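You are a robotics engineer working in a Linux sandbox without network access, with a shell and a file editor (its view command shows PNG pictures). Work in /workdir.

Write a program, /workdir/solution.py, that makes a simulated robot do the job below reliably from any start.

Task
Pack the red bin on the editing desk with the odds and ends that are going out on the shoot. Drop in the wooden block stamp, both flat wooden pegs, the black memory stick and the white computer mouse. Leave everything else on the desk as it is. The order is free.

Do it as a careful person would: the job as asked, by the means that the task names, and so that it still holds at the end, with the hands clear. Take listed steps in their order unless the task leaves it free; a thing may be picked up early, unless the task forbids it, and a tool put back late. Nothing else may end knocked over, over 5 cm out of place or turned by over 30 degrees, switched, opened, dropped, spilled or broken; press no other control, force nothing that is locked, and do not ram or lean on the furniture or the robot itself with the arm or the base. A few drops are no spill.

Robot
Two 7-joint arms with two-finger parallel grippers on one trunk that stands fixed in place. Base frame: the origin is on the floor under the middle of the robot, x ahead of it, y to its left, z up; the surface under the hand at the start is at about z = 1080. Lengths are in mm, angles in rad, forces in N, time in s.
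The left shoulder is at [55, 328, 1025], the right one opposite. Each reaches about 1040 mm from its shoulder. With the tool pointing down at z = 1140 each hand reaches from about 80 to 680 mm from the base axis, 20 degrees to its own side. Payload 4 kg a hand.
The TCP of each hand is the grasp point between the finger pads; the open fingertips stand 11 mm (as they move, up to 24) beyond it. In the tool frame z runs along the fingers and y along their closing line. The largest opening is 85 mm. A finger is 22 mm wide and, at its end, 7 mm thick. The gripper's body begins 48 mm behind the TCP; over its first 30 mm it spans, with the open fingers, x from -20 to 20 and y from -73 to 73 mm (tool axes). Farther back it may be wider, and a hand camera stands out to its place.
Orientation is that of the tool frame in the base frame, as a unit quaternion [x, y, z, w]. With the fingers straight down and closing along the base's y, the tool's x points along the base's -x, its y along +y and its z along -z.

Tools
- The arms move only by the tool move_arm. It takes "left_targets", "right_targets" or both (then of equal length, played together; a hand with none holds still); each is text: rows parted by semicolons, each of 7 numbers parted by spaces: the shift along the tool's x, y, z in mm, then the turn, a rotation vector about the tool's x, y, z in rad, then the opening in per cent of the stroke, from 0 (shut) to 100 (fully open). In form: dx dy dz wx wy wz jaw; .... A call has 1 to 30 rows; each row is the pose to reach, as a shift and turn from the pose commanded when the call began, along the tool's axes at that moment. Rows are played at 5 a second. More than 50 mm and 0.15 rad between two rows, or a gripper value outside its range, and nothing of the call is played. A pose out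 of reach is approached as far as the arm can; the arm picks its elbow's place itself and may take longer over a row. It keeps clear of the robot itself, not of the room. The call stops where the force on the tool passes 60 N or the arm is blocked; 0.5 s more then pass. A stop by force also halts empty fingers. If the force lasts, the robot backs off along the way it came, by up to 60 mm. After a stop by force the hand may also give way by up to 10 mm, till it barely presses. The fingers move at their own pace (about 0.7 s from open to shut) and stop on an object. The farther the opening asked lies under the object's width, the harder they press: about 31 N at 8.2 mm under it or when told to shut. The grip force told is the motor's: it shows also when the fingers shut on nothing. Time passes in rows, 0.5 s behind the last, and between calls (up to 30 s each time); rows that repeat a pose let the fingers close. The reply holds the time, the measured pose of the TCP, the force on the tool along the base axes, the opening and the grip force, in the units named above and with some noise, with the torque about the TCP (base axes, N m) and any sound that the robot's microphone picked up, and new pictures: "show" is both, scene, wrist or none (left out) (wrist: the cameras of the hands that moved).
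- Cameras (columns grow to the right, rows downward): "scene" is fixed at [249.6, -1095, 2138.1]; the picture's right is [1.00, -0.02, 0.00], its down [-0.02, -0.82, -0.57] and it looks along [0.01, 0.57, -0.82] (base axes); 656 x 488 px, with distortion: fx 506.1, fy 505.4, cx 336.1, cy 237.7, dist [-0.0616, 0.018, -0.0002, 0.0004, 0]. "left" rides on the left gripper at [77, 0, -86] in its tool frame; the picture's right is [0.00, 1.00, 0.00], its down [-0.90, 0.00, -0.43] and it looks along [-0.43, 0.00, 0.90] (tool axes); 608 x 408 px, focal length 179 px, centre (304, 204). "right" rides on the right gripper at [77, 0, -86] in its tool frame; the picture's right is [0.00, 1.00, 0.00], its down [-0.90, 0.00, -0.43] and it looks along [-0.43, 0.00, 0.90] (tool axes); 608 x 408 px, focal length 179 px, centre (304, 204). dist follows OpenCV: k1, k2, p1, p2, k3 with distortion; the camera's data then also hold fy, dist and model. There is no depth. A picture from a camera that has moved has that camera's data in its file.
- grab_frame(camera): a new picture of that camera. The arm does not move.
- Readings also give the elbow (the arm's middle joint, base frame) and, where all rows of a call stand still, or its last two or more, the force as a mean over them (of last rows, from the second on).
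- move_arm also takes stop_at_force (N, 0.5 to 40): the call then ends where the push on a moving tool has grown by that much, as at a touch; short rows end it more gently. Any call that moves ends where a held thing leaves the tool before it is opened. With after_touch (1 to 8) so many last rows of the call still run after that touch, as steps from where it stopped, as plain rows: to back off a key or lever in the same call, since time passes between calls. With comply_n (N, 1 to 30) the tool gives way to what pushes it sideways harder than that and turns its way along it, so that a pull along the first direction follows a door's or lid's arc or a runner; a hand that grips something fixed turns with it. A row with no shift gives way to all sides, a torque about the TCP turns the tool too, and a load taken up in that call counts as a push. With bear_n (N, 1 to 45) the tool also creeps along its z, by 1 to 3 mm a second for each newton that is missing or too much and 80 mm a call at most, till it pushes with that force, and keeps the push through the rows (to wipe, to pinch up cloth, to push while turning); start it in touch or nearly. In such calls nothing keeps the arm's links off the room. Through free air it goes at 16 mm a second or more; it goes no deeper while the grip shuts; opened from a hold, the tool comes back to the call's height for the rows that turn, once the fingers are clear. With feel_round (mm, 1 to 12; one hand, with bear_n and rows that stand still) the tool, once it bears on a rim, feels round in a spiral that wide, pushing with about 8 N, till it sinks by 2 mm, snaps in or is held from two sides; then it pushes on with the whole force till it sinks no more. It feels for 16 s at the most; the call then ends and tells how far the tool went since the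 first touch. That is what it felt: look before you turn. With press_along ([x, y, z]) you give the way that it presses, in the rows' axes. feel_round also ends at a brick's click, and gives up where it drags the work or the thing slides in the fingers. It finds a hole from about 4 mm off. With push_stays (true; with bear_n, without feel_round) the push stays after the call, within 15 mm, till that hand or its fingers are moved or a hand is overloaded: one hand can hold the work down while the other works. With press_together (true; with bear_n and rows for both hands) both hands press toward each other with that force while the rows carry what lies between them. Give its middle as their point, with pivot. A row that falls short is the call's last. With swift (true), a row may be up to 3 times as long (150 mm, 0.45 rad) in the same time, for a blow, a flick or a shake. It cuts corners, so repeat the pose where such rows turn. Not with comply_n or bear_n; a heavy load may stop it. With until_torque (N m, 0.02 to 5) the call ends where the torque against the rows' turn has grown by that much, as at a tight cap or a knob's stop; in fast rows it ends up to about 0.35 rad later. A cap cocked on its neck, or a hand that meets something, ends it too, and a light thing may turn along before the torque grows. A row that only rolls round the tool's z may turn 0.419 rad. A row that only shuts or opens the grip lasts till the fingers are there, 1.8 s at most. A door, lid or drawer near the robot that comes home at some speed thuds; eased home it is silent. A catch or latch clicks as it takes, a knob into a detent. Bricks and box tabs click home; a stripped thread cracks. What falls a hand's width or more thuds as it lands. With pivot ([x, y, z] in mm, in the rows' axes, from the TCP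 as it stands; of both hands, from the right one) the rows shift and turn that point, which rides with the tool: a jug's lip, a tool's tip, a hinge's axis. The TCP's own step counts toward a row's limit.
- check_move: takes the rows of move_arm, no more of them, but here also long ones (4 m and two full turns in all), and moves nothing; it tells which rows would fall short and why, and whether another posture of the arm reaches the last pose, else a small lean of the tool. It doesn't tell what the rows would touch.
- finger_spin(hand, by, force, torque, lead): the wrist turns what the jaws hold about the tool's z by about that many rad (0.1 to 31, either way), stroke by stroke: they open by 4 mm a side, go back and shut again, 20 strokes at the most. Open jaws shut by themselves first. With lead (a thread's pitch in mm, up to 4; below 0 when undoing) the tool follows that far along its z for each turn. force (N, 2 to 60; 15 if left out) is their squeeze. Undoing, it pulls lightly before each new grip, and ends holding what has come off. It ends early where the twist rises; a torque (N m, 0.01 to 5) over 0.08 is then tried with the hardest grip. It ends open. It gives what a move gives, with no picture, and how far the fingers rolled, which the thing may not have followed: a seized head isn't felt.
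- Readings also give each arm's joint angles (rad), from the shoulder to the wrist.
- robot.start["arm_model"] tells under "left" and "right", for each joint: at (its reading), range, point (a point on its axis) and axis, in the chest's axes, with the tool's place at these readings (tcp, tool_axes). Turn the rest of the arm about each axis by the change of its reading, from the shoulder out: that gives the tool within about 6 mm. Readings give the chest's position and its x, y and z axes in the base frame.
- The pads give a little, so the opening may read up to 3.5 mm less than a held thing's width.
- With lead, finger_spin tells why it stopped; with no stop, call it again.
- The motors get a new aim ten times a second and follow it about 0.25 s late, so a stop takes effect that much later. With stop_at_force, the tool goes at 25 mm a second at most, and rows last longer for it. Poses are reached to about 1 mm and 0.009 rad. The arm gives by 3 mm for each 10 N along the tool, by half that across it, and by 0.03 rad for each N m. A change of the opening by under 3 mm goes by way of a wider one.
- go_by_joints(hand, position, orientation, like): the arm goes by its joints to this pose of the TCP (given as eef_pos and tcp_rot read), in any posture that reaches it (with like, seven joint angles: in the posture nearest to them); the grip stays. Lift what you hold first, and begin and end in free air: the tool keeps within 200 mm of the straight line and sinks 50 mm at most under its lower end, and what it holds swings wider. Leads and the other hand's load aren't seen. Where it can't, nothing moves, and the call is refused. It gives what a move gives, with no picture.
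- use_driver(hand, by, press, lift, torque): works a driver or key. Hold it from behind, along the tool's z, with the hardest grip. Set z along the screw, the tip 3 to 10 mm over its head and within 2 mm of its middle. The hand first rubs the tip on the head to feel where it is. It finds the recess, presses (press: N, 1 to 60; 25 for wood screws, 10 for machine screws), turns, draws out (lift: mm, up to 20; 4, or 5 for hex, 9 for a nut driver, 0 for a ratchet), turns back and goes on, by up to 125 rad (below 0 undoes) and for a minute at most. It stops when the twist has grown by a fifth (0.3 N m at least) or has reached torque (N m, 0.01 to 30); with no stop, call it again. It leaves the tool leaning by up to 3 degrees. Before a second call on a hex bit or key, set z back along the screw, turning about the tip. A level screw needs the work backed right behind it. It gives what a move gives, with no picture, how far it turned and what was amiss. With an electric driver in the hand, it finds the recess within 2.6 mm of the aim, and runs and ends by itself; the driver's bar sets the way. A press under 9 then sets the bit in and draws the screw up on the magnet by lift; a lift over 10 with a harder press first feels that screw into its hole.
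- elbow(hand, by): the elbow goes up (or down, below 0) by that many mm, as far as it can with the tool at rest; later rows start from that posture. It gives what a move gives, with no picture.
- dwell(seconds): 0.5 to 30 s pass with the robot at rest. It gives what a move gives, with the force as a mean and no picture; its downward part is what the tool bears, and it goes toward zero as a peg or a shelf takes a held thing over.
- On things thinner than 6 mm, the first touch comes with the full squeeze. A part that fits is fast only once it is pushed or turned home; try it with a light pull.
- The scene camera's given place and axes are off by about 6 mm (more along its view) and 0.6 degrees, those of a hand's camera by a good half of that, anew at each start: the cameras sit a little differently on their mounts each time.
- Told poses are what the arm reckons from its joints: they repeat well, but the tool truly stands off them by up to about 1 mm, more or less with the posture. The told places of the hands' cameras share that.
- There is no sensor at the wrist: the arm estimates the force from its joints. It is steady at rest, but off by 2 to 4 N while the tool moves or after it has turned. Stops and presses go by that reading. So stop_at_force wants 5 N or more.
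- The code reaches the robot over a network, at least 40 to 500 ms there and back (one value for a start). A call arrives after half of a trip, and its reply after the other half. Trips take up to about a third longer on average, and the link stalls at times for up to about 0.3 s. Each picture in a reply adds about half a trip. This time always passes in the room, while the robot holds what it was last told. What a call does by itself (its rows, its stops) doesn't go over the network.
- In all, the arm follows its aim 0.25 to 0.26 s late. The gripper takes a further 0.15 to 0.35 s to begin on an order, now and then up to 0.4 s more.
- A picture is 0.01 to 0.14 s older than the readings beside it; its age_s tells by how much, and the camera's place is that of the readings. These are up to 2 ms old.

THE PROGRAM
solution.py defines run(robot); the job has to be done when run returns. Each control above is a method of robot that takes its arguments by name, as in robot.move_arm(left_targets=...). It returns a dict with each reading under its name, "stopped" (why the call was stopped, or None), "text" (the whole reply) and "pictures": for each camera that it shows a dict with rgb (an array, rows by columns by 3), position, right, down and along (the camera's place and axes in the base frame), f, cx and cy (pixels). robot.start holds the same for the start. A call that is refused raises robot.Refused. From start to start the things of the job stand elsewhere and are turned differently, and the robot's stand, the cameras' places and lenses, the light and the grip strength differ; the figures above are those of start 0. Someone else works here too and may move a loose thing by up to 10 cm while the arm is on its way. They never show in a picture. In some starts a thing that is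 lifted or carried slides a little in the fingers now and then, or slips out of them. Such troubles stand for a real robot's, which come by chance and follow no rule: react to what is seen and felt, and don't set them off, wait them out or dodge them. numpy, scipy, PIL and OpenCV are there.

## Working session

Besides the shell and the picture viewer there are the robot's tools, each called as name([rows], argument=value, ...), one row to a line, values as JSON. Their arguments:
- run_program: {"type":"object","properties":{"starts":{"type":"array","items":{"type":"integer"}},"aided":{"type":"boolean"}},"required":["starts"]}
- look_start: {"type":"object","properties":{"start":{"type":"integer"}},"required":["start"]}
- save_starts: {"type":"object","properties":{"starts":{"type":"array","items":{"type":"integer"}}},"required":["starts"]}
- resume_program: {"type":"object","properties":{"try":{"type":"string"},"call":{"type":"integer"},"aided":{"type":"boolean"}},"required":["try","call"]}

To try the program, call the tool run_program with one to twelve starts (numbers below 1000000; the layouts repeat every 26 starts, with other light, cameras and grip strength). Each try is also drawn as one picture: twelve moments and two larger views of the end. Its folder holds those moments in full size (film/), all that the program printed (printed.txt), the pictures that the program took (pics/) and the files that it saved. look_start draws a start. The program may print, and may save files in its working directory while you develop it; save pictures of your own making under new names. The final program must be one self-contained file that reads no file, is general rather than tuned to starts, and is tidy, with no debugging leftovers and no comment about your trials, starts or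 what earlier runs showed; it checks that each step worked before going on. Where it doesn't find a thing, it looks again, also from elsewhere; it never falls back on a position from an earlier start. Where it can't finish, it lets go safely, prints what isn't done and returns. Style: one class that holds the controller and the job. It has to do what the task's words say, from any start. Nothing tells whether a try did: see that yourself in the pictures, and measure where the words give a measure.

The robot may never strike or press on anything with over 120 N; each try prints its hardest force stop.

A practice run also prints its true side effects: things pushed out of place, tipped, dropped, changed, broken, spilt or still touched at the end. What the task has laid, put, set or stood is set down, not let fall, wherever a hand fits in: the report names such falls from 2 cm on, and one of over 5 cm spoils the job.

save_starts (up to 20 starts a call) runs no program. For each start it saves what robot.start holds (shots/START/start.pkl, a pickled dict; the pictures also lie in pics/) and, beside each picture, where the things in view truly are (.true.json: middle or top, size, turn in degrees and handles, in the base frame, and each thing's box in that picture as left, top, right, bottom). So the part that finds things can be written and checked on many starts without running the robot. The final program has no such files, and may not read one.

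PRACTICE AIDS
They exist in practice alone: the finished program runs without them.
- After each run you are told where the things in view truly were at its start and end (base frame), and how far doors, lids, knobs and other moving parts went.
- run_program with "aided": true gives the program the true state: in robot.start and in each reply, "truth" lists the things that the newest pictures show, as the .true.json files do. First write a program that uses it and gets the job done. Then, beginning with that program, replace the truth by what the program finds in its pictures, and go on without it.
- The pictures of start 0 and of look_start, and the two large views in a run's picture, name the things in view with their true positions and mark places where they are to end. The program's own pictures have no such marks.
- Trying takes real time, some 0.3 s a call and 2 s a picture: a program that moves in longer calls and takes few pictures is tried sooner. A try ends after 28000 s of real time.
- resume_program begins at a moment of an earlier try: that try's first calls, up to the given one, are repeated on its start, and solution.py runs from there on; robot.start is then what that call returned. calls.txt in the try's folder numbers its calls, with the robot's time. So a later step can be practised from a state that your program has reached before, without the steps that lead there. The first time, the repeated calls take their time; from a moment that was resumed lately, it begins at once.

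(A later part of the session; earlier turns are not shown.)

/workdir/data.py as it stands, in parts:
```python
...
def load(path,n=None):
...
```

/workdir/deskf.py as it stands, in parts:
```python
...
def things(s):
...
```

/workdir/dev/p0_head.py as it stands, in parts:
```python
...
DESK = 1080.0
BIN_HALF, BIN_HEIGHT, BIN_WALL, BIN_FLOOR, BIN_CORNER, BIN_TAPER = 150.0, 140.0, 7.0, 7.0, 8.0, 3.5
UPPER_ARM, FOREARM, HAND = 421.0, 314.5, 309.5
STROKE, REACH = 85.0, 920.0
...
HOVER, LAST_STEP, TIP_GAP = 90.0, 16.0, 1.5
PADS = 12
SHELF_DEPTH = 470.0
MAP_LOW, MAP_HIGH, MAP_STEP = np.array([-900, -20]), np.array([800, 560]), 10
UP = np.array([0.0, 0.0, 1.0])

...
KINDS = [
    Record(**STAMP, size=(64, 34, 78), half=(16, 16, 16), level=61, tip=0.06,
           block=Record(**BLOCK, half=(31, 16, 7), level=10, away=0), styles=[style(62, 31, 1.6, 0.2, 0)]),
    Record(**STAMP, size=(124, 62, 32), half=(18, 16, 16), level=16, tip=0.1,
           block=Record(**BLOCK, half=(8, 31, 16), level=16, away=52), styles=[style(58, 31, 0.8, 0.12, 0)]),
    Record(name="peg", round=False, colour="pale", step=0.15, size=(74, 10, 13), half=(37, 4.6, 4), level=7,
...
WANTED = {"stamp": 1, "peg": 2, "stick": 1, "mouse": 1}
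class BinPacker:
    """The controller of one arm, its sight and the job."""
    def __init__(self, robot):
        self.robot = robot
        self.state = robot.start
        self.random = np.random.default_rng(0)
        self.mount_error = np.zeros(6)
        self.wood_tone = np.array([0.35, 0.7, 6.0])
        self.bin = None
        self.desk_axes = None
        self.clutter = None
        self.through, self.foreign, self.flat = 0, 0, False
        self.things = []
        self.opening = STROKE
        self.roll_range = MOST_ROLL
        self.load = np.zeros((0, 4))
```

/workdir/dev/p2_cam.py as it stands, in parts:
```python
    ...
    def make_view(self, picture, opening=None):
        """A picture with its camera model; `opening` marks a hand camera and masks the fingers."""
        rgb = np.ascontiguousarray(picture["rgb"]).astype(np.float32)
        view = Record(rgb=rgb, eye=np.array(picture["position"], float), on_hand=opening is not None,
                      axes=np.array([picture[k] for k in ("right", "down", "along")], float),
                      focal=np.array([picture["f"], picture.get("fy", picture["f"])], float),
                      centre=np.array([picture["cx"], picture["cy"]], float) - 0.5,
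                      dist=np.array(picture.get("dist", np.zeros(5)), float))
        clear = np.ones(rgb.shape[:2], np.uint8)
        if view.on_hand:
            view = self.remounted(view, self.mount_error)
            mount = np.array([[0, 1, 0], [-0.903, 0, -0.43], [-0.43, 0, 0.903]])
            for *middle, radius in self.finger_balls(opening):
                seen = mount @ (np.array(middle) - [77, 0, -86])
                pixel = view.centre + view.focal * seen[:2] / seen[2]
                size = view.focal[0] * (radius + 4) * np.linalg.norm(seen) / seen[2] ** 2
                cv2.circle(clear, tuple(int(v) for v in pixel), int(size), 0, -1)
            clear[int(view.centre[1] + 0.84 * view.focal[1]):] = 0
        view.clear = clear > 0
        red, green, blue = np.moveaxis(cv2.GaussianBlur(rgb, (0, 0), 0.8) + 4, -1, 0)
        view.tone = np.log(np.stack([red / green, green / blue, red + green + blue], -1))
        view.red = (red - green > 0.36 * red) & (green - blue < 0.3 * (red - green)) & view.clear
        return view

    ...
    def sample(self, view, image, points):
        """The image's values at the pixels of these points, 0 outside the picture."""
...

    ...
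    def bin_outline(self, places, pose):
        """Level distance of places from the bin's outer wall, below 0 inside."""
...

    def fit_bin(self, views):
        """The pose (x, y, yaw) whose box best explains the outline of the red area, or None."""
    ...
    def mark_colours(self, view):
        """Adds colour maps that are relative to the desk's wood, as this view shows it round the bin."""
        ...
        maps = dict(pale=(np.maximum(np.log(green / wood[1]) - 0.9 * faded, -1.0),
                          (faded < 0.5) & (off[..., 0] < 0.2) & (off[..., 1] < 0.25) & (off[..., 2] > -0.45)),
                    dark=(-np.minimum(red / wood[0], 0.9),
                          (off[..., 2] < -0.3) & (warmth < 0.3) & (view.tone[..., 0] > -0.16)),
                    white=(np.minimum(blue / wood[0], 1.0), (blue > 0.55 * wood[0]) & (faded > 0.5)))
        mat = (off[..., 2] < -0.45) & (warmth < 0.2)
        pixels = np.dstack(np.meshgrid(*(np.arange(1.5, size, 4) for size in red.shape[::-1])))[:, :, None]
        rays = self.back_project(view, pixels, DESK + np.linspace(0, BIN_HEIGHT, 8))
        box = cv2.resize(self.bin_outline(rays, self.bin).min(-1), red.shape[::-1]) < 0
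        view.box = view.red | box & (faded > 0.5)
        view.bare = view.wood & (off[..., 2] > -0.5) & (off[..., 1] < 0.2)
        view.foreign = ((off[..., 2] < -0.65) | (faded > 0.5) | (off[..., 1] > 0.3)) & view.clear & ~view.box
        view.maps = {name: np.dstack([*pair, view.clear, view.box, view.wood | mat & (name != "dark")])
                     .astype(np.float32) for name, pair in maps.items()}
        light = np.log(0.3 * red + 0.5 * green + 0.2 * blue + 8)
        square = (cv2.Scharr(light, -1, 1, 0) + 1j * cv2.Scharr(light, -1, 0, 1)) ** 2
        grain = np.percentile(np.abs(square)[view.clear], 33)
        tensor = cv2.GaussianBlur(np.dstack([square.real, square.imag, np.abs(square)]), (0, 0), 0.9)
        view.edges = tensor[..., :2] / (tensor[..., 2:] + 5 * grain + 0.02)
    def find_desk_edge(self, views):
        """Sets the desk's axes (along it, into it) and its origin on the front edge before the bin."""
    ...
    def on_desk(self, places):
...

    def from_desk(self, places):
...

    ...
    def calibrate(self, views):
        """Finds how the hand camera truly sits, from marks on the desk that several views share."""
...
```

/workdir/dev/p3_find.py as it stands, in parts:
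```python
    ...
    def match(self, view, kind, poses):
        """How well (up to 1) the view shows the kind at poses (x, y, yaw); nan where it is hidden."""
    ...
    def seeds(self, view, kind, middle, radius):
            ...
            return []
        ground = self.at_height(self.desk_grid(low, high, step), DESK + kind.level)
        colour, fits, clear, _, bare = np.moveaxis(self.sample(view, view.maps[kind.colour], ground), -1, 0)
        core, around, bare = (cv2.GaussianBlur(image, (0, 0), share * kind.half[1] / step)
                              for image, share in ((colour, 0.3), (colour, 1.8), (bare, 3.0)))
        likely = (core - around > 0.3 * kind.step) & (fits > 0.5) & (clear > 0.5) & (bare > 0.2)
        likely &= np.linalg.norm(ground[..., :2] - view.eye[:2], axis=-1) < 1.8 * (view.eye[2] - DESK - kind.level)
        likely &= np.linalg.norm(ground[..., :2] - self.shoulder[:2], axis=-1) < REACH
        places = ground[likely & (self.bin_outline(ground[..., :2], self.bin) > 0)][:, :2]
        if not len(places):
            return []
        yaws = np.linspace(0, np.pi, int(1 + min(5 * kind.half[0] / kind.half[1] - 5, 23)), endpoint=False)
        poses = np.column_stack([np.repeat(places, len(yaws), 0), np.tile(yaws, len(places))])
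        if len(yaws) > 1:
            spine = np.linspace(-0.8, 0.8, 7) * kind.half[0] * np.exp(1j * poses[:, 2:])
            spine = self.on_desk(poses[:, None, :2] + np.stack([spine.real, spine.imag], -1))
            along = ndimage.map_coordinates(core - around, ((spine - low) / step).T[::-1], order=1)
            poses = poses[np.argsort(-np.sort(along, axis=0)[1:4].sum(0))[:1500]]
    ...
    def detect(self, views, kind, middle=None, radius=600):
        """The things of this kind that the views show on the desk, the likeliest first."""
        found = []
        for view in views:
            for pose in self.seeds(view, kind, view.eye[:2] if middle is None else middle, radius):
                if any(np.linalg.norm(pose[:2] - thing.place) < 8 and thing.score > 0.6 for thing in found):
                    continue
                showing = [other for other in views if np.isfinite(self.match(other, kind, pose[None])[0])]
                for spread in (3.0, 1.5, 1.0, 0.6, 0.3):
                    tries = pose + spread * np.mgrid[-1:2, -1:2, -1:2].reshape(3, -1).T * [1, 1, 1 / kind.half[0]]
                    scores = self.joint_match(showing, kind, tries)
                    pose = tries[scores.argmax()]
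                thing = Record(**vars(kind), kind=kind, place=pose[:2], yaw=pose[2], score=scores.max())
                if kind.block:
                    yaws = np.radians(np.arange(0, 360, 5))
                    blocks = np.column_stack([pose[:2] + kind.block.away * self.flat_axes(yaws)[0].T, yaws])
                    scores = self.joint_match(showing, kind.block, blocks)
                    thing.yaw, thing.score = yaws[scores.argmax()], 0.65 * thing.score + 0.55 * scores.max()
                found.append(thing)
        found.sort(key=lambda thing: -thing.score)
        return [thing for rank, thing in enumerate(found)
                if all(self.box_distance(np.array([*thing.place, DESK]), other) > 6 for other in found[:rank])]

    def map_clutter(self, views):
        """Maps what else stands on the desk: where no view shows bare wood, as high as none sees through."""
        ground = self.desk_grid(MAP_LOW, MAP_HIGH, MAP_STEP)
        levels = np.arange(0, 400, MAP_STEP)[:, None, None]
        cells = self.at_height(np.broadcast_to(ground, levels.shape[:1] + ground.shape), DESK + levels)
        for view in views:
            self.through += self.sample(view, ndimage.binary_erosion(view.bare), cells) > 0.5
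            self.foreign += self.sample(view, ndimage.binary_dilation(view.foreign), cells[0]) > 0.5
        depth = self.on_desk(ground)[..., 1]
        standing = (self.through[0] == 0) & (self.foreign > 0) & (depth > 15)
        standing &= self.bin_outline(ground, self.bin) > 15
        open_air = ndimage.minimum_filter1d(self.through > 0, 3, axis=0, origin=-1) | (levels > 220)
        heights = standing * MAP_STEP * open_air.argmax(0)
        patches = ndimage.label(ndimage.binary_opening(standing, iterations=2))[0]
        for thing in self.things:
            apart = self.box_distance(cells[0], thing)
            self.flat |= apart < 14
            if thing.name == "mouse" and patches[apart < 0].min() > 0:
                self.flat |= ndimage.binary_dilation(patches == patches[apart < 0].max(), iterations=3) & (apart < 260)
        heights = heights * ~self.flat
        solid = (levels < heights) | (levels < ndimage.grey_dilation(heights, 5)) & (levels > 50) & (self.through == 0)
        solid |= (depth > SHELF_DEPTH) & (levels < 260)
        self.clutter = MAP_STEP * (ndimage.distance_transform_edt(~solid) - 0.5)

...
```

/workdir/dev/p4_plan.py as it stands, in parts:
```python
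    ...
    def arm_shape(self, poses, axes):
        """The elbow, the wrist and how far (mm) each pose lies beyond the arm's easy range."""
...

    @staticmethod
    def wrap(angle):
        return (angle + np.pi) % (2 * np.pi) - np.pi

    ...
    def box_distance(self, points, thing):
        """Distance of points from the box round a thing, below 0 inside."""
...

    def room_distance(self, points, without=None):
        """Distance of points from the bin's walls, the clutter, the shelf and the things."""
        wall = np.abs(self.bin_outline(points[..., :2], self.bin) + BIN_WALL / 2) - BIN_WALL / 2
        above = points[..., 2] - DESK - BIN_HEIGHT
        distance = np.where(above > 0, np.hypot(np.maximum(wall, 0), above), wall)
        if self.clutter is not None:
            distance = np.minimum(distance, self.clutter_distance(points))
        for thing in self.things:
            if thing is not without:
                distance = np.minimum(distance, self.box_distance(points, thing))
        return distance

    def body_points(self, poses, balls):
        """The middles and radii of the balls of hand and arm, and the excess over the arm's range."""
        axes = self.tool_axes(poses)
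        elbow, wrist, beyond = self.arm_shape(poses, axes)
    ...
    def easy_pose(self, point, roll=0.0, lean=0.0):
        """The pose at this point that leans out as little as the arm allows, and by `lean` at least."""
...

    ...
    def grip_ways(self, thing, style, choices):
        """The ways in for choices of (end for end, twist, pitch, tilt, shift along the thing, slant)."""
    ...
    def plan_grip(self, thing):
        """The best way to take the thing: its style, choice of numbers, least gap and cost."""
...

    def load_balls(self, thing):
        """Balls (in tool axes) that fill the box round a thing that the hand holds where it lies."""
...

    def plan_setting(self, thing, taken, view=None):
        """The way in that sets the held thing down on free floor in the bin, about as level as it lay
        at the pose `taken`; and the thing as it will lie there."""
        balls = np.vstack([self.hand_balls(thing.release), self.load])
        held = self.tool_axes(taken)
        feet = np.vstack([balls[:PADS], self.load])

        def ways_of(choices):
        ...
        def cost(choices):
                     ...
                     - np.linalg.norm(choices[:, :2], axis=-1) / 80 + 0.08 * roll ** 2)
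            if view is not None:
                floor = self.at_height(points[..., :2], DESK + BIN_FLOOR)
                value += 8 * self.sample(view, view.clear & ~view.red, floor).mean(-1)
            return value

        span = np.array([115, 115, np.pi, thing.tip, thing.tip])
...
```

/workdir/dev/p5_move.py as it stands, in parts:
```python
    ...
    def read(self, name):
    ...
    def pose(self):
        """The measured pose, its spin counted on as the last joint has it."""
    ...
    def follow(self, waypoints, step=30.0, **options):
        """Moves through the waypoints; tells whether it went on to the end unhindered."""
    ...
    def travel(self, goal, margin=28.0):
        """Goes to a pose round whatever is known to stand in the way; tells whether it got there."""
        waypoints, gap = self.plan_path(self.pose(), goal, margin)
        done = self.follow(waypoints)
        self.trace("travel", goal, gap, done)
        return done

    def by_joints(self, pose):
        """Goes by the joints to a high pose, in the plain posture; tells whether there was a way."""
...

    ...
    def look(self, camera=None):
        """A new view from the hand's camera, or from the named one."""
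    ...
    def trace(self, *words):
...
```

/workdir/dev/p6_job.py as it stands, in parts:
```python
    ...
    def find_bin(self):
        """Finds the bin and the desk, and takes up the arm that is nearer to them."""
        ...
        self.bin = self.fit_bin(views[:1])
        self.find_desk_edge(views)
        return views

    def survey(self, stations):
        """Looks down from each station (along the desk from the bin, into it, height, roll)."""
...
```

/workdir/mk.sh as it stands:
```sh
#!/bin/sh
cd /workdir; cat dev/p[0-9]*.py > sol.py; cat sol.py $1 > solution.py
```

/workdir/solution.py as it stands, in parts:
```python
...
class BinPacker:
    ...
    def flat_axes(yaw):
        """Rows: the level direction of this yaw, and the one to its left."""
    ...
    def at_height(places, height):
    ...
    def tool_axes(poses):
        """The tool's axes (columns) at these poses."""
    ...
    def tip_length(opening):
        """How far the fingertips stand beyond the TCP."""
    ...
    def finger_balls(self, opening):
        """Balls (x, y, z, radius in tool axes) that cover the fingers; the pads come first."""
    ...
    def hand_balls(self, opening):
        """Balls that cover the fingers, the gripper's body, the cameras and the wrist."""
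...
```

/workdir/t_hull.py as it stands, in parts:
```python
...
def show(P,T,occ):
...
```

```bash
cd /workdir && python3 - <<'E'
s=open('dev/p3_find.py').read()
s=s.replace('''        places = ground[likely & (self.bin_outline(ground[..., :2], self.bin) > 0)][:, :2]
''','''        places = ground[likely & (np.abs(self.bin_outline(ground[..., :2], self.bin)) > BIN_WALL)][:, :2]
''')
s=s.replace('''        found.sort(key=lambda thing: -thing.score)
        return [thing for rank, thing in enumerate(found)
                if all(self.box_distance(np.array([*thing.place, DESK]), other) > 6 for other in found[:rank])]
''','''        return self.distinct(sorted(found, key=lambda thing: -thing.score))

    def distinct(self, things):
        """The things that don't lie where one before them in the list does."""
        return [thing for rank, thing in enumerate(things)
                if all(self.box_distance(np.array([*thing.place, DESK]), other) > 6 for other in things[:rank])]

    def packed(self, thing):
        return bool(self.bin_outline(thing.place, self.bin) < 0)

    def forget(self, thing):
        self.things = [other for other in self.things if other is not thing]

    def update(self, views):
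        """Brings the things and the map up to date; gives the things that these views show."""
        fresh = []
        for name, count in WANTED.items():
            seen = [thing for kind in KINDS if kind.name == name for thing in self.detect(views, kind)]
            seen = [thing for thing in seen if thing.score > LIKELY]
            known = [thing for thing in self.things if thing.name == name]
            for thing in known:
                scores = [self.match(view, thing.kind, np.array([[*thing.place, thing.yaw]]))[0] for view in views]
                if np.isfinite(scores).any() and np.nanmax(scores) < 0.3 and not self.packed(thing):
                    thing.score = min(thing.score, LIKELY)
            ranks = [thing.score + 0.12 for thing in seen] + [thing.score + self.packed(thing) for thing in known]
            best = self.distinct([(seen + known)[index] for index in np.argsort(ranks)[::-1]])[:count]
            self.things = [thing for thing in self.things if thing.name != name] + best
            fresh += seen
        self.map_clutter(views)
        return fresh
''')
s=s.replace('''            self.through += self.sample(view, ndimage.binary_erosion(view.bare), cells) > 0.5
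''','''            bare = ndimage.binary_erosion(view.bare).astype(np.uint8)
            for thing in self.things:
                self.blot(view, bare, self.thing_balls(thing))
            self.through += self.sample(view, bare, cells) > 0.5
''')
s=s.replace('''        for thing in self.things:
            apart = self.box_distance(cells[0], thing)
            self.flat |= apart < 14
            if thing.name == "mouse" and patches[apart < 0].min() > 0:
                self.flat |= ndimage.binary_dilation(patches == patches[apart < 0].max(), iterations=3) & (apart < 260)
        heights = heights * ~self.flat
''','''        for thing in self.things:
            apart = self.box_distance(cells[0], thing)
            if thing.score > SURE:
                self.flat |= apart < 14
            if thing.score > SURE and thing.name == "mouse" and patches[apart < 0].max() > 0:
                self.flat |= ndimage.binary_dilation(patches == patches[apart < 0].max(), iterations=3) & (apart < 260)
        heights = heights * ~self.flat
''')
open('dev/p3_find.py','w').write(s)

s=open('dev/p2_cam.py').read()
a=s.index('            mount = np.array');b=s.index('            clear[int(view.centre')
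s=s[:a]+'''            mount = np.array([[0, 1, 0], [-0.903, 0, -0.43], [-0.43, 0, 0.903]])
            balls = np.vstack([self.finger_balls(opening), self.load])
            balls[:, :3] = view.eye + (balls[:, :3] - [77, 0, -86]) @ mount.T @ view.axes
            self.blot(view, clear, balls)
'''+s[b:]
s=s.replace('''    @staticmethod
    def remounted''','''    def blot(self, view, mask, balls):
        """Clears the mask where these balls (x, y, z, radius) cover the picture."""
        for *middle, radius in balls:
            seen = view.axes @ (middle - view.eye)
            if seen[2] > 0.3 * np.linalg.norm(seen):
                pixel = view.centre + view.focal * seen[:2] / seen[2]
                size = view.focal[0] * (radius + 4) * np.linalg.norm(seen) / seen[2] ** 2
                cv2.circle(mask, tuple(int(v) for v in pixel), int(size), 0, -1)

    @staticmethod
    def remounted''')
s=s.replace('''        box = cv2.resize(self.bin_outline(rays, self.bin).min(-1), red.shape[::-1]) < 0
        view.box = view.red | box & (faded > 0.5)
''','''        beside = cv2.resize(self.bin_outline(rays, self.bin).min(-1), red.shape[::-1])
        over_bin = self.bin_outline(view.eye[:2], self.bin) < -BIN_WALL
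        view.box = view.red | (beside < 0) & (faded > 0.5) & ~over_bin
        view.astray = np.sum(view.red & (beside > 10) | view.wood & (beside < -10))
''')
open('dev/p2_cam.py','w').write(s)

s=open('dev/p4_plan.py').read()
a=s.index('    def load_balls');b=s.index('    def plan_setting')
s=s[:a]+'''    def thing_balls(self, thing):
        """Balls (x, y, z, radius) that fill the box round a thing."""
        size = np.array(thing.size, float)
        radius = size.min() / 2
        lines = [np.linspace(radius, side - radius, int(np.ceil(side / radius / 2.01))) for side in size]
        grid = np.array(list(itertools.product(*lines))) - size * [0.5, 0.5, 0]
        return np.column_stack([thing.place + grid[:, :2] @ self.flat_axes(thing.yaw), DESK + grid[:, 2],
                                np.full(len(grid), radius)])

'''+s[b:]
s=s.replace("def plan_setting(self, thing, taken, view=None):","def plan_setting(self, thing, taken, opening):").replace("self.hand_balls(thing.release)","self.hand_balls(opening)")
s=s.replace('''            if view is not None:
                floor = self.at_height(points[..., :2], DESK + BIN_FLOOR)
                value += 8 * self.sample(view, view.clear & ~view.red, floor).mean(-1)
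            return value
''','''            floor = self.at_height(points[..., :2], DESK + BIN_FLOOR)
            return value + 8 * self.sample(self.bin_view, covered, floor).mean(-1)
''')
s=s.replace('''        feet = np.vstack([balls[:PADS], self.load])
''','''        feet = np.vstack([self.finger_balls(self.read("opening"))[:PADS], self.load])
        covered = self.bin_view.clear & ~self.bin_view.red
''')
open('dev/p4_plan.py','w').write(s)

s=open('dev/p0_head.py').read()
s=s.replace("PADS = 12\n","PADS = 12\nLIKELY, SURE = 0.52, 0.62\nSTATIONS = [(400, 70), (230, 90), (210, 230), (0, 170), (-210, 200), (-350, 190), (-450, 70), (-240, 50)]\n")
s=s.replace("        self.things = []\n","        self.things = []\n        self.bin_view = None\n        self.lost_at = None\n        self.failures = dict.fromkeys(WANTED, 0)\n")
open('dev/p0_head.py','w').write(s)

s=open('dev/p5_move.py').read()
s=s.replace('''        done = self.follow(waypoints)
''','''        done = self.follow(waypoints, step=np.interp(gap, [5, 25], [10, 30]))
''')
s=s.replace('''    def by_joints''','''    def set_jaws(self, opening):
        self.opening = opening
        rows = ";".join([f"0 0 0 0 0 0 {100 * opening / STROKE:.2f}"] * 2)
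        self.state = self.robot.move_arm(**{f"{self.hand}_targets": rows}, show="none")

    def shift(self, up, **options):
        return self.follow([self.pose() + [0, 0, up, 0, 0, 0]], **options)

    def by_joints''')
open('dev/p5_move.py','w').write(s)

s=open('dev/p6_job.py').read()
a=s.index('    def survey')
s=s[:a].replace("        self.find_desk_edge(views)\n        return views\n","        self.find_desk_edge(views)\n        return views[0]\n")+'''    def look_from(self, place, height=230, roll=0.0):
        """A view from over this place, or from as near to it as the arm reaches with ease."""
        away = place - self.shoulder[:2]
        away *= np.clip(np.linalg.norm(away), 300, 640) / np.linalg.norm(away)
        self.travel(self.easy_pose([*(self.shoulder[:2] + away), DESK + height], roll, lean=0.35))
        return self.look()

    def survey(self):
        """Looks over the desk, and finds the bin, the things and the room round them."""
        views = [self.find_bin()]
        views += [self.look_from(self.from_desk(station)) for station in STATIONS]
        views = self.calibrate(views)
        self.bin = self.fit_bin(views)
        for view in views:
            self.mark_colours(view)
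        self.find_desk_edge(views)
        self.bin_view = views[0]
        self.update(views)

    def look_into_bin(self):
        self.set_jaws(STROKE)
        self.bin_view = self.look_from(self.bin[:2], 190)
        self.update([self.bin_view])

    def missing(self):
        """The names of the things that aren't in the bin yet."""
        return [name for name, count in WANTED.items()
                for _ in range(count - sum(thing.name == name and self.packed(thing) for thing in self.things))]

    def waiting(self):
        return [thing for thing in self.things if not self.packed(thing)]

    def search(self):
        """Looks for what is missing: where it was last known, in the bin, then all over the desk."""
        self.set_jaws(STROKE)
        near = [] if self.lost_at is None else [self.lost_at + self.random.normal(size=2) * k for k in (0, 60)]
        far = [self.from_desk(station + self.random.normal(size=2) * 25) for station in STATIONS]
        self.lost_at = None
        for place in near + [None] + far:
            if place is None:
                self.look_into_bin()
            else:
                self.update([self.look_from(self.within_desk(place), 220, self.random.uniform(-0.5, 0.5))])
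            if not self.missing() or any(thing.score > SURE for thing in self.waiting()):
                break

    def within_desk(self, place):
        return self.from_desk(np.clip(self.on_desk(place), [-700, 30], [700, 260]))

    def holding(self, style):
        return 0.5 * style.width - 1 < self.read("opening") < 1.15 * style.width + 6

    def touch_down(self, pose, beyond):
        """Feels its way down to the pose and `beyond` it; gives how high over the pose it came to rest."""
        self.follow([pose - [0, 0, beyond, 0, 0, 0]], step=2, stop_at_force=6)
        return self.pose()[2] - pose[2]

    def take(self, thing, grip):
        """Goes to the thing, looks again and grips it; gives the way that the hand came in by, or None."""
        style = grip.style
        self.opening = style.opening
        if not self.travel(self.grip_ways(thing, style, grip.choice[None])[0, 0]):
            return None
        seen = [other for other in self.update([self.look()]) if other.kind is thing.kind
                and np.linalg.norm(other.place - thing.place) < 16]
        self.trace("hover", thing, seen)
        if not seen:
            self.forget(thing)
            self.lost_at = thing.place
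            return None
        turn = self.wrap(2 * (seen[0].yaw - thing.yaw)) / 2 * (style.twist < 1.5)
        if abs(turn) > 0.25:
            return None
        self.things = [other for other in self.things if other is not seen[0] and other is not thing] + [thing]
        thing.place, thing.yaw = seen[0].place, thing.yaw + turn
        way = self.grip_ways(thing, style, grip.choice[None])[:, 0]
        if not self.follow(way[:2], step=8, stop_at_force=8) or not self.close_in(thing, style, way[2]):
            self.set_jaws(style.opening)
            self.follow(way[1::-1] if self.pose()[2] < way[1, 2] else way[:1], step=12)
            self.failures[thing.name] += 1
            return None
        if thing.name != "stamp":
            thing.yaw += grip.choice[1]
        return way

    def close_in(self, thing, style, pose):
        """Lowers the fingers round the thing, to just over the desk, and shuts them; tells if they hold it."""
        if thing.level > 30:
            high = self.touch_down(pose, 0)
        else:
            growth = (self.tip_length(style.width) - self.tip_length(style.opening)) * -self.tool_axes(pose)[2, 2]
            high = self.touch_down(pose, growth + TIP_GAP + 2) + growth + TIP_GAP
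            self.shift(growth + TIP_GAP + max(-high, 0) + 0.5)
        self.trace("touch", high)
        if high > 6:
            return False
        self.set_jaws(0.0)
        self.trace("shut", self.read("opening"))
        return self.holding(style)

    def put(self, thing, style, way_up):
        """Carries the gripped thing to the bin and sets it down there."""
        taken = self.pose()
        self.load = self.thing_balls(thing)
        self.load[:, :3] = (self.load[:, :3] - taken[:3]) @ self.tool_axes(taken)
        self.forget(thing)
        release = min(style.width + 20, STROKE)
        way, lying = self.plan_setting(thing, taken, release)
        arrived = (self.follow(way_up[1::-1], step=14) and self.holding(style) and self.travel(way[0])
                   and self.holding(style))
        if arrived:
            self.follow(way[1:2], step=8, stop_at_force=8)
        if not self.holding(style):
            self.trace("slipped", self.state["stopped"], self.read("opening"))
            self.load, self.lost_at = self.load[:0], self.pose()[:2]
            return
        high = self.touch_down(way[2], 10)
        self.trace("set", high, self.read("opening"), arrived)
        self.shift(2)
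        self.set_jaws(release)
        self.load = self.load[:0]
        self.follow(way[1::-1], step=12)
        self.set_jaws(max(release, 60))
        self.bin_view = self.look()
        self.things.append(lying)
        self.trace("lies", lying, [t for k in KINDS for t in self.detect([self.bin_view], k, self.bin[:2], 150)])

    def do_job(self):
        self.survey()
        for _ in range(30):
            if not self.missing():
                break
            if not self.waiting() or self.lost_at is not None and len(self.things) < sum(WANTED.values()):
                self.search()
                continue
            plans = [(thing, self.plan_grip(thing)) for thing in self.waiting()]
            thing, grip = min(plans, key=lambda plan: plan[1].cost + 4 * self.failures[plan[0].name]
                              + 20 * (plan[0].score < SURE))
            self.trace("grip", thing, grip)
            way = self.take(thing, grip)
            if way is not None:
                self.put(thing, grip.style, way)
        self.look_into_bin()
        print("Not in the bin: " + ", ".join(self.missing()) if self.missing() else "All is packed.")
'''
open('dev/p6_job.py','w').write(s)
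E
cat > dev/d2.py <<'E'


def run(robot):
    import pickle, time, traceback
    log=[];out=[];np.set_printoptions(suppress=True,linewidth=200,precision=2)
    class W:
        start=robot.start
        def __getattr__(s,n): return getattr(robot,n)
        def grab_frame(s,camera):
            r=robot.grab_frame(camera=camera);p=dict(r['pictures'][camera]);p['rgb']=cv2.imencode('.png',np.ascontiguousarray(p['rgb']))[1]
            log.append(dict(camera=camera,picture=p,truth=r.get('truth'),load=P.load.copy(),bin=P.bin,mount=P.mount_error,state={k:v for k,v in P.state.items() if k not in('pictures','truth','arm_model')}))
            out.append(f"pic {len(log)-1}");return r
        def move_arm(s,**k):
            r=robot.move_arm(**k)
            if r['stopped'] and 'as much as was asked' not in r['stopped']: say('STOP '+r['stopped'][:150],True)
            return r
    P=BinPacker(W())
    def say(t,loud=False):
        out.append(f"{P.state['clock']:.0f} {t}")
        if loud: print(out[-1])
    def nm(t): return f"{t.name}{'L' if t.name=='stamp' and t.level<30 else ''}@{t.place.round()}/{np.degrees(t.yaw)%180:.0f} {t.score:.2f}"
    def tr(w,*a):
        if w in('travel','settle'):
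            goal,gap,done=a;p=P.pose();e=P.arm_shape(p,P.tool_axes(p))[0]
            say(f"{w} {goal.round(2)} gap {gap:.0f} {done} miss {np.abs(p-goal).round(2)} elbow off {np.linalg.norm(e-P.read('elbow')):.0f} {P.read('joint angles')}",not done or gap<5)
        elif w=='grip': say(f"grip {nm(a[0])} o{a[1].style.opening} {a[1].choice} gap {a[1].gap:.0f} cost {a[1].cost:.1f} | "+' '.join(nm(t) for t in P.things))
        elif w=='hover': say(f"hover {nm(a[0])} -> "+' '.join(nm(t) for t in a[1]),not a[1])
        elif w=='lies': say(f"lies {nm(a[0])} : "+' '.join(nm(t) for t in a[1] if t.score>.4))
        else: say(f"{w} {a}",w in('slipped',))
    P.trace=tr
    try: P.do_job()
    except Exception: traceback.print_exc()
    print('failures',P.failures,'pics',len(log))
    open('trace.txt','w').write('\n'.join(out)+'\n')
    pickle.dump(dict(start=robot.start,log=log,out=out,desk=(P.desk_axes,P.desk_origin)),open('log.pkl','wb'))
E
./mk.sh dev/d2.py; python3 t_det.py runs/008_start38; python3 -m pyflakes solution.py 2>/dev/null
```

```text
008_start38 | stamp 1.8s 0.77(6.5,-4) 0.43X[544. 138.] | stamp 2.1s 0.48X[563. 143.] 0.47X[-329.  314.] | peg 1.0s 0.97(1.5,-0) 0.91(1.4,-1) 0.43X[89.  8.] | stick 0.5s 0.90(7.2,4) 0.30X[288. 124.] | mouse 0.5s 0.97(1.3,5) 0.34X[-646.  142.]
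```

run_program(starts=[38], aided=true)

```text
start 38: the program ran to its end; ended at 299 s after 113 calls; force stops 0; side effects: none; picture: runs/009_start38/film.png
truly, at the start (base frame, mm): archive stamp middle [761.0, -406.0, 1119.0], turned 89.0 degrees; outgoing bin middle [454.0, -567.0, 1150.0], turned -44.0 degrees; wooden peg middle [692.0, -103.0, 1083.0], turned 11.0 degrees; wooden peg middle [232.0, -660.0, 1083.0], turned -16.0 degrees; memory stick middle [686.0, -245.0, 1084.0], turned 59.0 degrees; computer mouse middle [147.0, -778.0, 1096.0], turned -120.0 degrees; mixer channel six pan knob middle [467.0, 452.0, 810.0], turned to -0.0 degrees (shut -135.0, open 135.0); mixer channel eight pan knob middle [506.0, 413.0, 810.0], turned to -0.0 degrees (shut -135.0, open 135.0); mixer channel five pan knob middle [448.0, 472.0, 810.0], turned to -0.0 degrees (shut -135.0, open 135.0); mixer channel eight fader middle [448.0, 356.0, 782.0], slid to 30.0 (shut 0.0, open 60.0); mixer channel seven mute key middle [468.0, 414.0, 793.0], slid to -0.0 (shut 0.0, open 2.0); wooden peg jaw middle [225.0, -659.0, 1090.0], turned to -0.0 degrees (shut 0.0, open 10.0); mixer channel nine pan knob middle [525.0, 394.0, 810.0], turned to -0.0 degrees (shut -135.0, open 135.0); mixer channel seven fader middle [409.0, 355.0, 773.0], slid to -0.0 (shut 0.0, open 60.0); mixer channel six fader middle [389.0, 374.0, 773.0], slid to -0.0 (shut 0.0, open 60.0); mixer channel six bass knob middle [490.0, 475.0, 820.0], turned to -0.0 degrees (shut -135.0, open 135.0)
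truly, at the end (base frame, mm): archive stamp middle [402.0, -576.0, 1123.0], turned 9.0 degrees; outgoing bin middle [454.0, -567.0, 1150.0], turned -44.0 degrees; wooden peg middle [511.0, -645.0, 1087.0], turned -92.0 degrees; wooden peg middle [562.0, -560.0, 1087.0], turned -5.0 degrees; memory stick middle [456.0, -667.0, 1088.0], turned -81.0 degrees; computer mouse middle [449.0, -487.0, 1097.0], turned -19.0 degrees; wooden peg jaw middle [511.0, -638.0, 1093.0], turned to -0.0 degrees (shut 0.0, open 10.0); wooden peg jaw middle [555.0, -559.0, 1093.0], turned to -0.0 degrees (shut 0.0, open 10.0); cue sheet page middle [699.0, -720.0, 1272.0], its own corners [[677.0, -587.0, 1254.0], [563.0, -713.0, 1257.0], [722.0, -855.0, 1275.0], [835.0, -729.0, 1275.0]], 100% lying open; desk top middle [455.0, -804.0, 1056.0], slid to -0.4 (shut -140.0, open 60.0); phone stand middle [578.0, -859.0, 1140.0], turned -155.0 degrees; mixer channel seven pan knob middle [486.0, 433.0, 810.0], turned to -0.0 degrees (shut -135.0, open 135.0); mixer channel six pan knob middle [467.0, 452.0, 810.0], turned to -0.0 degrees (shut -135.0, open 135.0); mixer channel eight pan knob middle [506.0, 413.0, 810.0], turned to -0.0 degrees (shut -135.0, open 135.0); mixer channel five pan knob middle [448.0, 472.0, 810.0], turned to -0.0 degrees (shut -135.0, open 135.0); memory stick middle [452.0, -874.0, 1084.0], turned -125.0 degrees
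truly, parts that move: mixer channel six pan knob turns from -135 (shut) to 135 (open) degrees: -0 at the start, -0 to -0 on the way, -0 at the end; mixer channel eight pan knob turns from -135 (shut) to 135 (open) degrees: -0 at the start, -0 to -0 on the way, -0 at the end; mixer channel five pan knob turns from -135 (shut) to 135 (open) degrees: -0 at the start, -0 to -0 on the way, -0 at the end; mixer channel eight fader slides from 0 (shut) to 60 (open) mm: 30 at the start, 30 to 30 on the way, 30 at the end; mixer channel seven mute key slides from 0 (shut) to 2 (open) mm: -0 at the start, -0 to -0 on the way, -0 at the end; wooden peg jaw turns from 0 (shut) to 10 (open) degrees: -0 at the start, -0 to -0 on the way, -0 at the end; mixer channel nine pan knob turns from -135 (shut) to 135 (open) degrees: -0 at the start, -0 to -0 on the way, -0 at the end; mixer channel seven fader slides from 0 (shut) to 60 (open) mm: -0 at the start, -0 to -0 on the way, -0 at the end
156 STOP stopped in row 10 (right hand): the held thing left the tool; the commanded pose is now the measured one
160 travel [ 453.2  -649.28 1205.75   -0.4    -0.07   -1.46] gap 27 False miss [153.8  267.58  48.75   0.45   0.19   1.62] elbow off 3 [-0.096, 0.496, 0.136, 0.546, -0.171, 1.852, 0.297]
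160 slipped ('stopped in row 10 (right hand): the held thing left the tool; the commanded pose is now the measured one', 0.0)
All is packed.
failures {'stamp': 0, 'peg': 0, 'stick': 0, 'mouse': 0} pics 23
```

```bash
cd /workdir
grep -v "travel\|^pic" runs/009_start38/trace.txt | cut -c1-250; grep travel runs/009_start38/trace.txt | cut -c1-200 | tail -16
```

```text
15 settle [ 350.88 -505.78 1340.     -0.18   -0.3    -0.54] gap 99 True miss [0.32 0.08 0.5  0.   0.   0.  ] elbow off 6 [-0.529, -0.051, 0.016, 0.991, 0.002, 1.848, 0.002]
43 grip mouse@[ 145. -777.]/65 0.97 o85 [0.56 0.01 0.02 0.   0.44 0.6 ] gap 31 cost 0.0 | stamp@[ 761. -406.]/85 0.87 peg@[ 231. -660.]/162 0.97 peg@[ 693. -102.]/10 0.94 stick@[ 686. -252.]/58 0.92 mouse@[ 145. -777.]/65 0.97
61 hover mouse@[ 145. -777.]/65 0.97 -> mouse@[ 146. -776.]/65 0.93
71 touch (np.float64(3.553721941860994),)
73 shut (59.5,)
73 setting (array([54.21, 61.95,  1.74,  0.01, -0.01,  0.03]), array([22.]))
89 set (np.float64(-6.627435751904613), 59.5, True)
96 lies mouse@[ 448. -486.]/166 0.97 : 
96 grip peg@[ 231. -660.]/162 0.97 o40 [ 0.79  0.09  0.23  0.01 -0.41  0.61] gap 21 cost 0.3 | stamp@[ 761. -406.]/85 0.87 peg@[ 231. -660.]/162 0.97 peg@[ 693. -102.]/10 0.94 stick@[ 686. -252.]/58 0.92 mouse@[ 448. -486.]/166 0.97
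103 hover peg@[ 231. -660.]/162 0.97 -> peg@[ 230. -661.]/163 0.96
112 touch (np.float64(0.610458756546254),)
114 shut (9.9,)
114 setting (array([ 79.72, -71.16,   0.1 ,  -0.01,  -0.1 ,   0.77]), array([22.]))
128 set (np.float64(-1.9680598862476018), 9.9, True)
136 lies peg@[ 561. -560.]/174 0.97 : 
136 grip stick@[ 686. -252.]/58 0.92 o46 [ 0.35 -0.12  0.37 -0.01 -0.62  0.54] gap 26 cost 0.6 | stamp@[ 761. -406.]/85 0.87 peg@[ 693. -102.]/10 0.94 stick@[ 686. -252.]/58 0.92 mouse@[ 448. -486.]/166 0.97 peg@[ 561. -560.]/174 0.97
142 hover stick@[ 686. -252.]/58 0.92 -> stick@[ 687. -251.]/57 0.88
152 touch (np.float64(1.1821803917479063),)
154 shut (18.0,)
154 setting (array([-76.66, -78.62,  -2.33,  -0.03,  -0.04,   0.86]), array([22.]))
156 STOP stopped in row 10 (right hand): the held thing left the tool; the commanded pose is now the measured one
160 slipped ('stopped in row 10 (right hand): the held thing left the tool; the commanded pose is now the measured one', 0.0)
164 grip stick@[ 641. -321.]/29 0.91 o46 [ 0.33 -0.02  0.17  0.   -0.66  0.65] gap 26 cost 0.1 | stamp@[ 761. -406.]/85 0.87 peg@[ 561. -560.]/174 0.97 peg@[ 694. -101.]/8 0.82 stick@[ 641. -321.]/29 0.91 mouse@[ 448. -486.]/166 0.97
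169 hover stick@[ 641. -321.]/29 0.91 -> stick@[ 640. -321.]/28 0.87
178 touch (np.float64(0.9702571664448287),)
180 shut (18.0,)
180 setting (array([-68.28, -66.61,  -1.91,  -0.1 ,  -0.03,   0.23]), array([20.]))
196 set (np.float64(-0.386679408441978), 18.0, True)
204 lies stick@[ 455. -664.]/98 0.91 : 
204 grip peg@[ 694. -101.]/8 0.82 o40 [ 0.09  0.    0.64  0.01 -1.89  0.63] gap 21 cost 1.3 | stamp@[ 762. -406.]/80 0.76 peg@[ 561. -560.]/174 0.97 peg@[ 694. -101.]/8 0.82 mouse@[ 448. -486.]/166 0.97 stick@[ 455. -664.]/98 0.91
211 hover peg@[ 694. -101.]/8 0.82 -> peg@[ 693. -103.]/11 0.97
221 touch (np.float64(1.0527232271575584),)
223 shut (9.9,)
223 setting (array([-17.41, -94.97,  -1.8 ,   0.02,   0.01,   0.72]), array([22.]))
241 set (np.float64(-5.019414601593098), 9.9, True)
248 lies peg@[ 511. -647.]/88 0.82 : peg@[ 510. -646.]/87 0.97
248 grip stamp@[ 762. -406.]/80 0.76 o62 [ 0.28  1.15 -0.53 -0.01  0.    0.49] gap 22 cost 1.4 | stamp@[ 762. -406.]/80 0.76 peg@[ 561. -560.]/174 0.97 stick@[ 455. -664.]/98 0.91 mouse@[ 448. -486.]/166 0.97 peg@[ 511. -647.]/88 0.82
261 hover stamp@[ 762. -406.]/80 0.76 -> stamp@[ 764. -406.]/100 0.67
267 touch (np.float64(0.14657754809809376),)
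269 shut (30.9,)
269 setting (array([-44.63,  30.45,  -1.38,   0.03,   0.  ,   0.33]), array([32.]))
284 set (np.float64(-2.659595753520989), 29.9, True)
291 lies stamp@[ 402. -579.]/1 0.76 : peg@[ 514. -652.]/88 0.84 peg@[ 367. -612.]/86 0.53 peg@[ 403. -566.]/17 0.51 peg@[ 585. -567.]/167 0.49
40 travel [ 674.92 -152.85 1310.      0.17   -0.59    0.28] gap 154 True miss [1.12 0.05 0.2  0.01 0.   0.  ] elbow off 12 [0.253, 0.485, -0.086, 0.529, 0.065, 1.52, -0.019]
43 travel [ 526.79 -278.44 1310.      0.04   -0.35    0.11] gap 102 True miss [0.31 0.76 0.1  0.   0.   0.  ] elbow off 8 [0.072, 0.232, -0.049, 0.782, 0.01, 1.777, -0.002]
61 travel [ 145.1  -777.04 1188.75   -0.02    0.01   -1.99] gap 28 True miss [0.2  1.26 1.35 0.   0.   0.  ] elbow off 56 [-0.986, 0.389, 0.714, 0.976, -0.258, 1.838, -0.403]
81 travel [ 447.76 -486.37 1202.03    0.     -0.02   -0.24] gap 25 True miss [0.04 0.67 0.37 0.   0.01 0.  ] elbow off 7 [-0.272, 0.255, 0.18, 1.061, -0.058, 1.808, 0.19]
103 travel [ 215.58 -657.76 1195.99   -0.04   -0.23   -0.22] gap 24 True miss [0.78 0.86 0.91 0.   0.01 0.  ] elbow off 2 [-0.855, 0.03, 0.473, 1.374, -0.216, 1.646, 1.08]
121 travel [ 535.04 -558.37 1206.57   -0.02   -0.33   -0.1 ] gap 27 True miss [1.16 0.83 0.67 0.   0.   0.  ] elbow off 13 [-0.391, 0.318, 0.239, 1.019, -0.243, 1.527, 0.48]
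142 travel [ 674.84 -264.77 1196.43    0.28   -0.24    0.9 ] gap 27 True miss [0.24 0.03 0.37 0.   0.   0.  ] elbow off 8 [-0.047, 0.648, -0.03, 0.517, -0.271, 1.733, 0.843]
160 travel [ 453.2  -649.28 1205.75   -0.4    -0.07   -1.46] gap 27 False miss [153.8  267.58  48.75   0.45   0.19   1.62] elbow off 3 [-0.096, 0.496, 0.136, 0.546, -0.171, 1.852, 0.297]
164 travel [ 607.   -381.7  1300.     -0.04   -0.39   -0.09] gap 61 True miss [0.5 0.6 0.4 0.  0.  0. ] elbow off 7 [-0.028, 0.424, 0.194, 0.543, -0.12, 1.792, 0.049]
169 travel [ 633.29 -325.92 1195.27    0.08   -0.15    0.49] gap 79 True miss [0.51 0.02 0.77 0.   0.   0.01] elbow off 2 [-0.021, 0.609, 0.066, 0.536, -0.133, 1.85, 0.522]
189 travel [ 453.14 -655.98 1207.99   -0.26   -0.06   -1.43] gap 27 True miss [0.84 1.08 0.19 0.   0.   0.  ] elbow off 35 [-0.307, 0.356, 0.485, 0.962, -0.017, 1.634, -0.686]
211 travel [ 651.29 -107.72 1195.88    0.1    -0.64    0.14] gap 27 True miss [2.29 1.22 3.42 0.   0.   0.  ] elbow off 7 [0.435, 0.326, -0.012, 1.171, 0.202, 1.023, -0.349]
233 travel [ 512.9  -599.84 1206.62   -0.63    0.02   -1.61] gap 27 True miss [0.5  0.16 0.28 0.   0.   0.  ] elbow off 43 [0.11, 0.393, 0.518, 1.075, 0.405, 1.511, -1.232]
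261 travel [ 752.12 -399.56 1195.75   -0.29   -0.44    2.55] gap 26 True miss [0.42 0.16 0.85 0.   0.01 0.  ] elbow off 18 [-0.019, 0.707, -0.171, 0.489, 0.428, 1.524, 2.531]
277 travel [ 407.71 -565.84 1242.06   -0.47    0.2     1.17] gap 26 True miss [0.01 0.46 0.24 0.   0.01 0.  ] elbow off 2 [-0.178, 0.284, 0.098, 1.016, 0.501, 1.885, 1.593]
298 travel [ 454.74 -568.45 1270.     -0.18   -0.3    -0.54] gap 53 True miss [0.36 0.45 0.6  0.   0.01 0.  ] elbow off 10 [-0.307, 0.154, 0.314, 1.03, -0.068, 1.62, 0.054]
```

View /workdir/runs/009_start38/film.png

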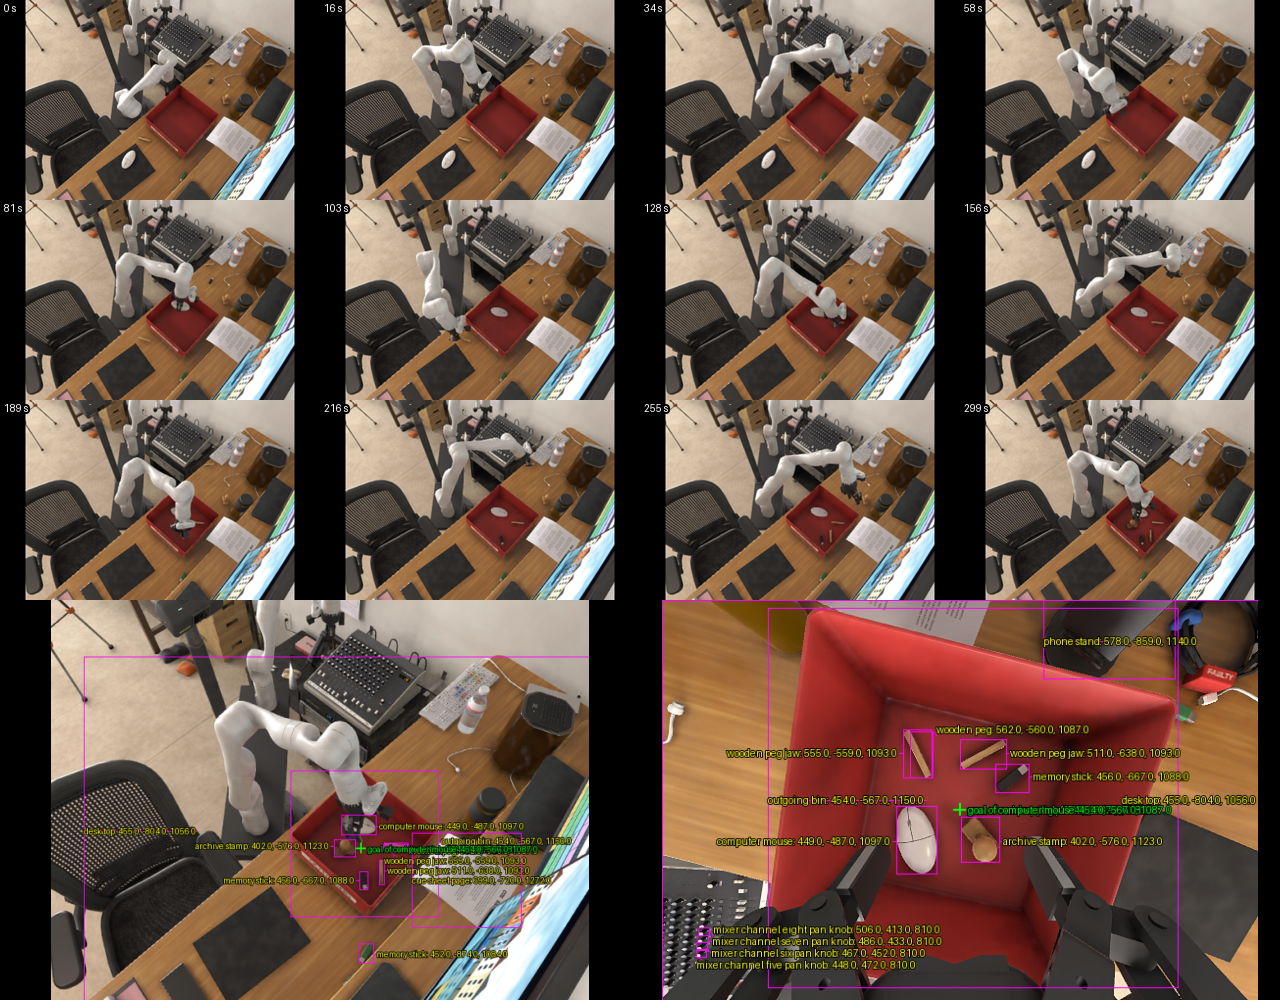

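```bash
cd /workdir && sed -i 's/= 150.0, 140.0, 7.0, 7.0, 8.0, 3.5/= 150.0, 140.0, 7.0, 4.0, 8.0, 3.5/' dev/p0_head.py && ./mk.sh dev/d2.py
```

```text
(no output)
```

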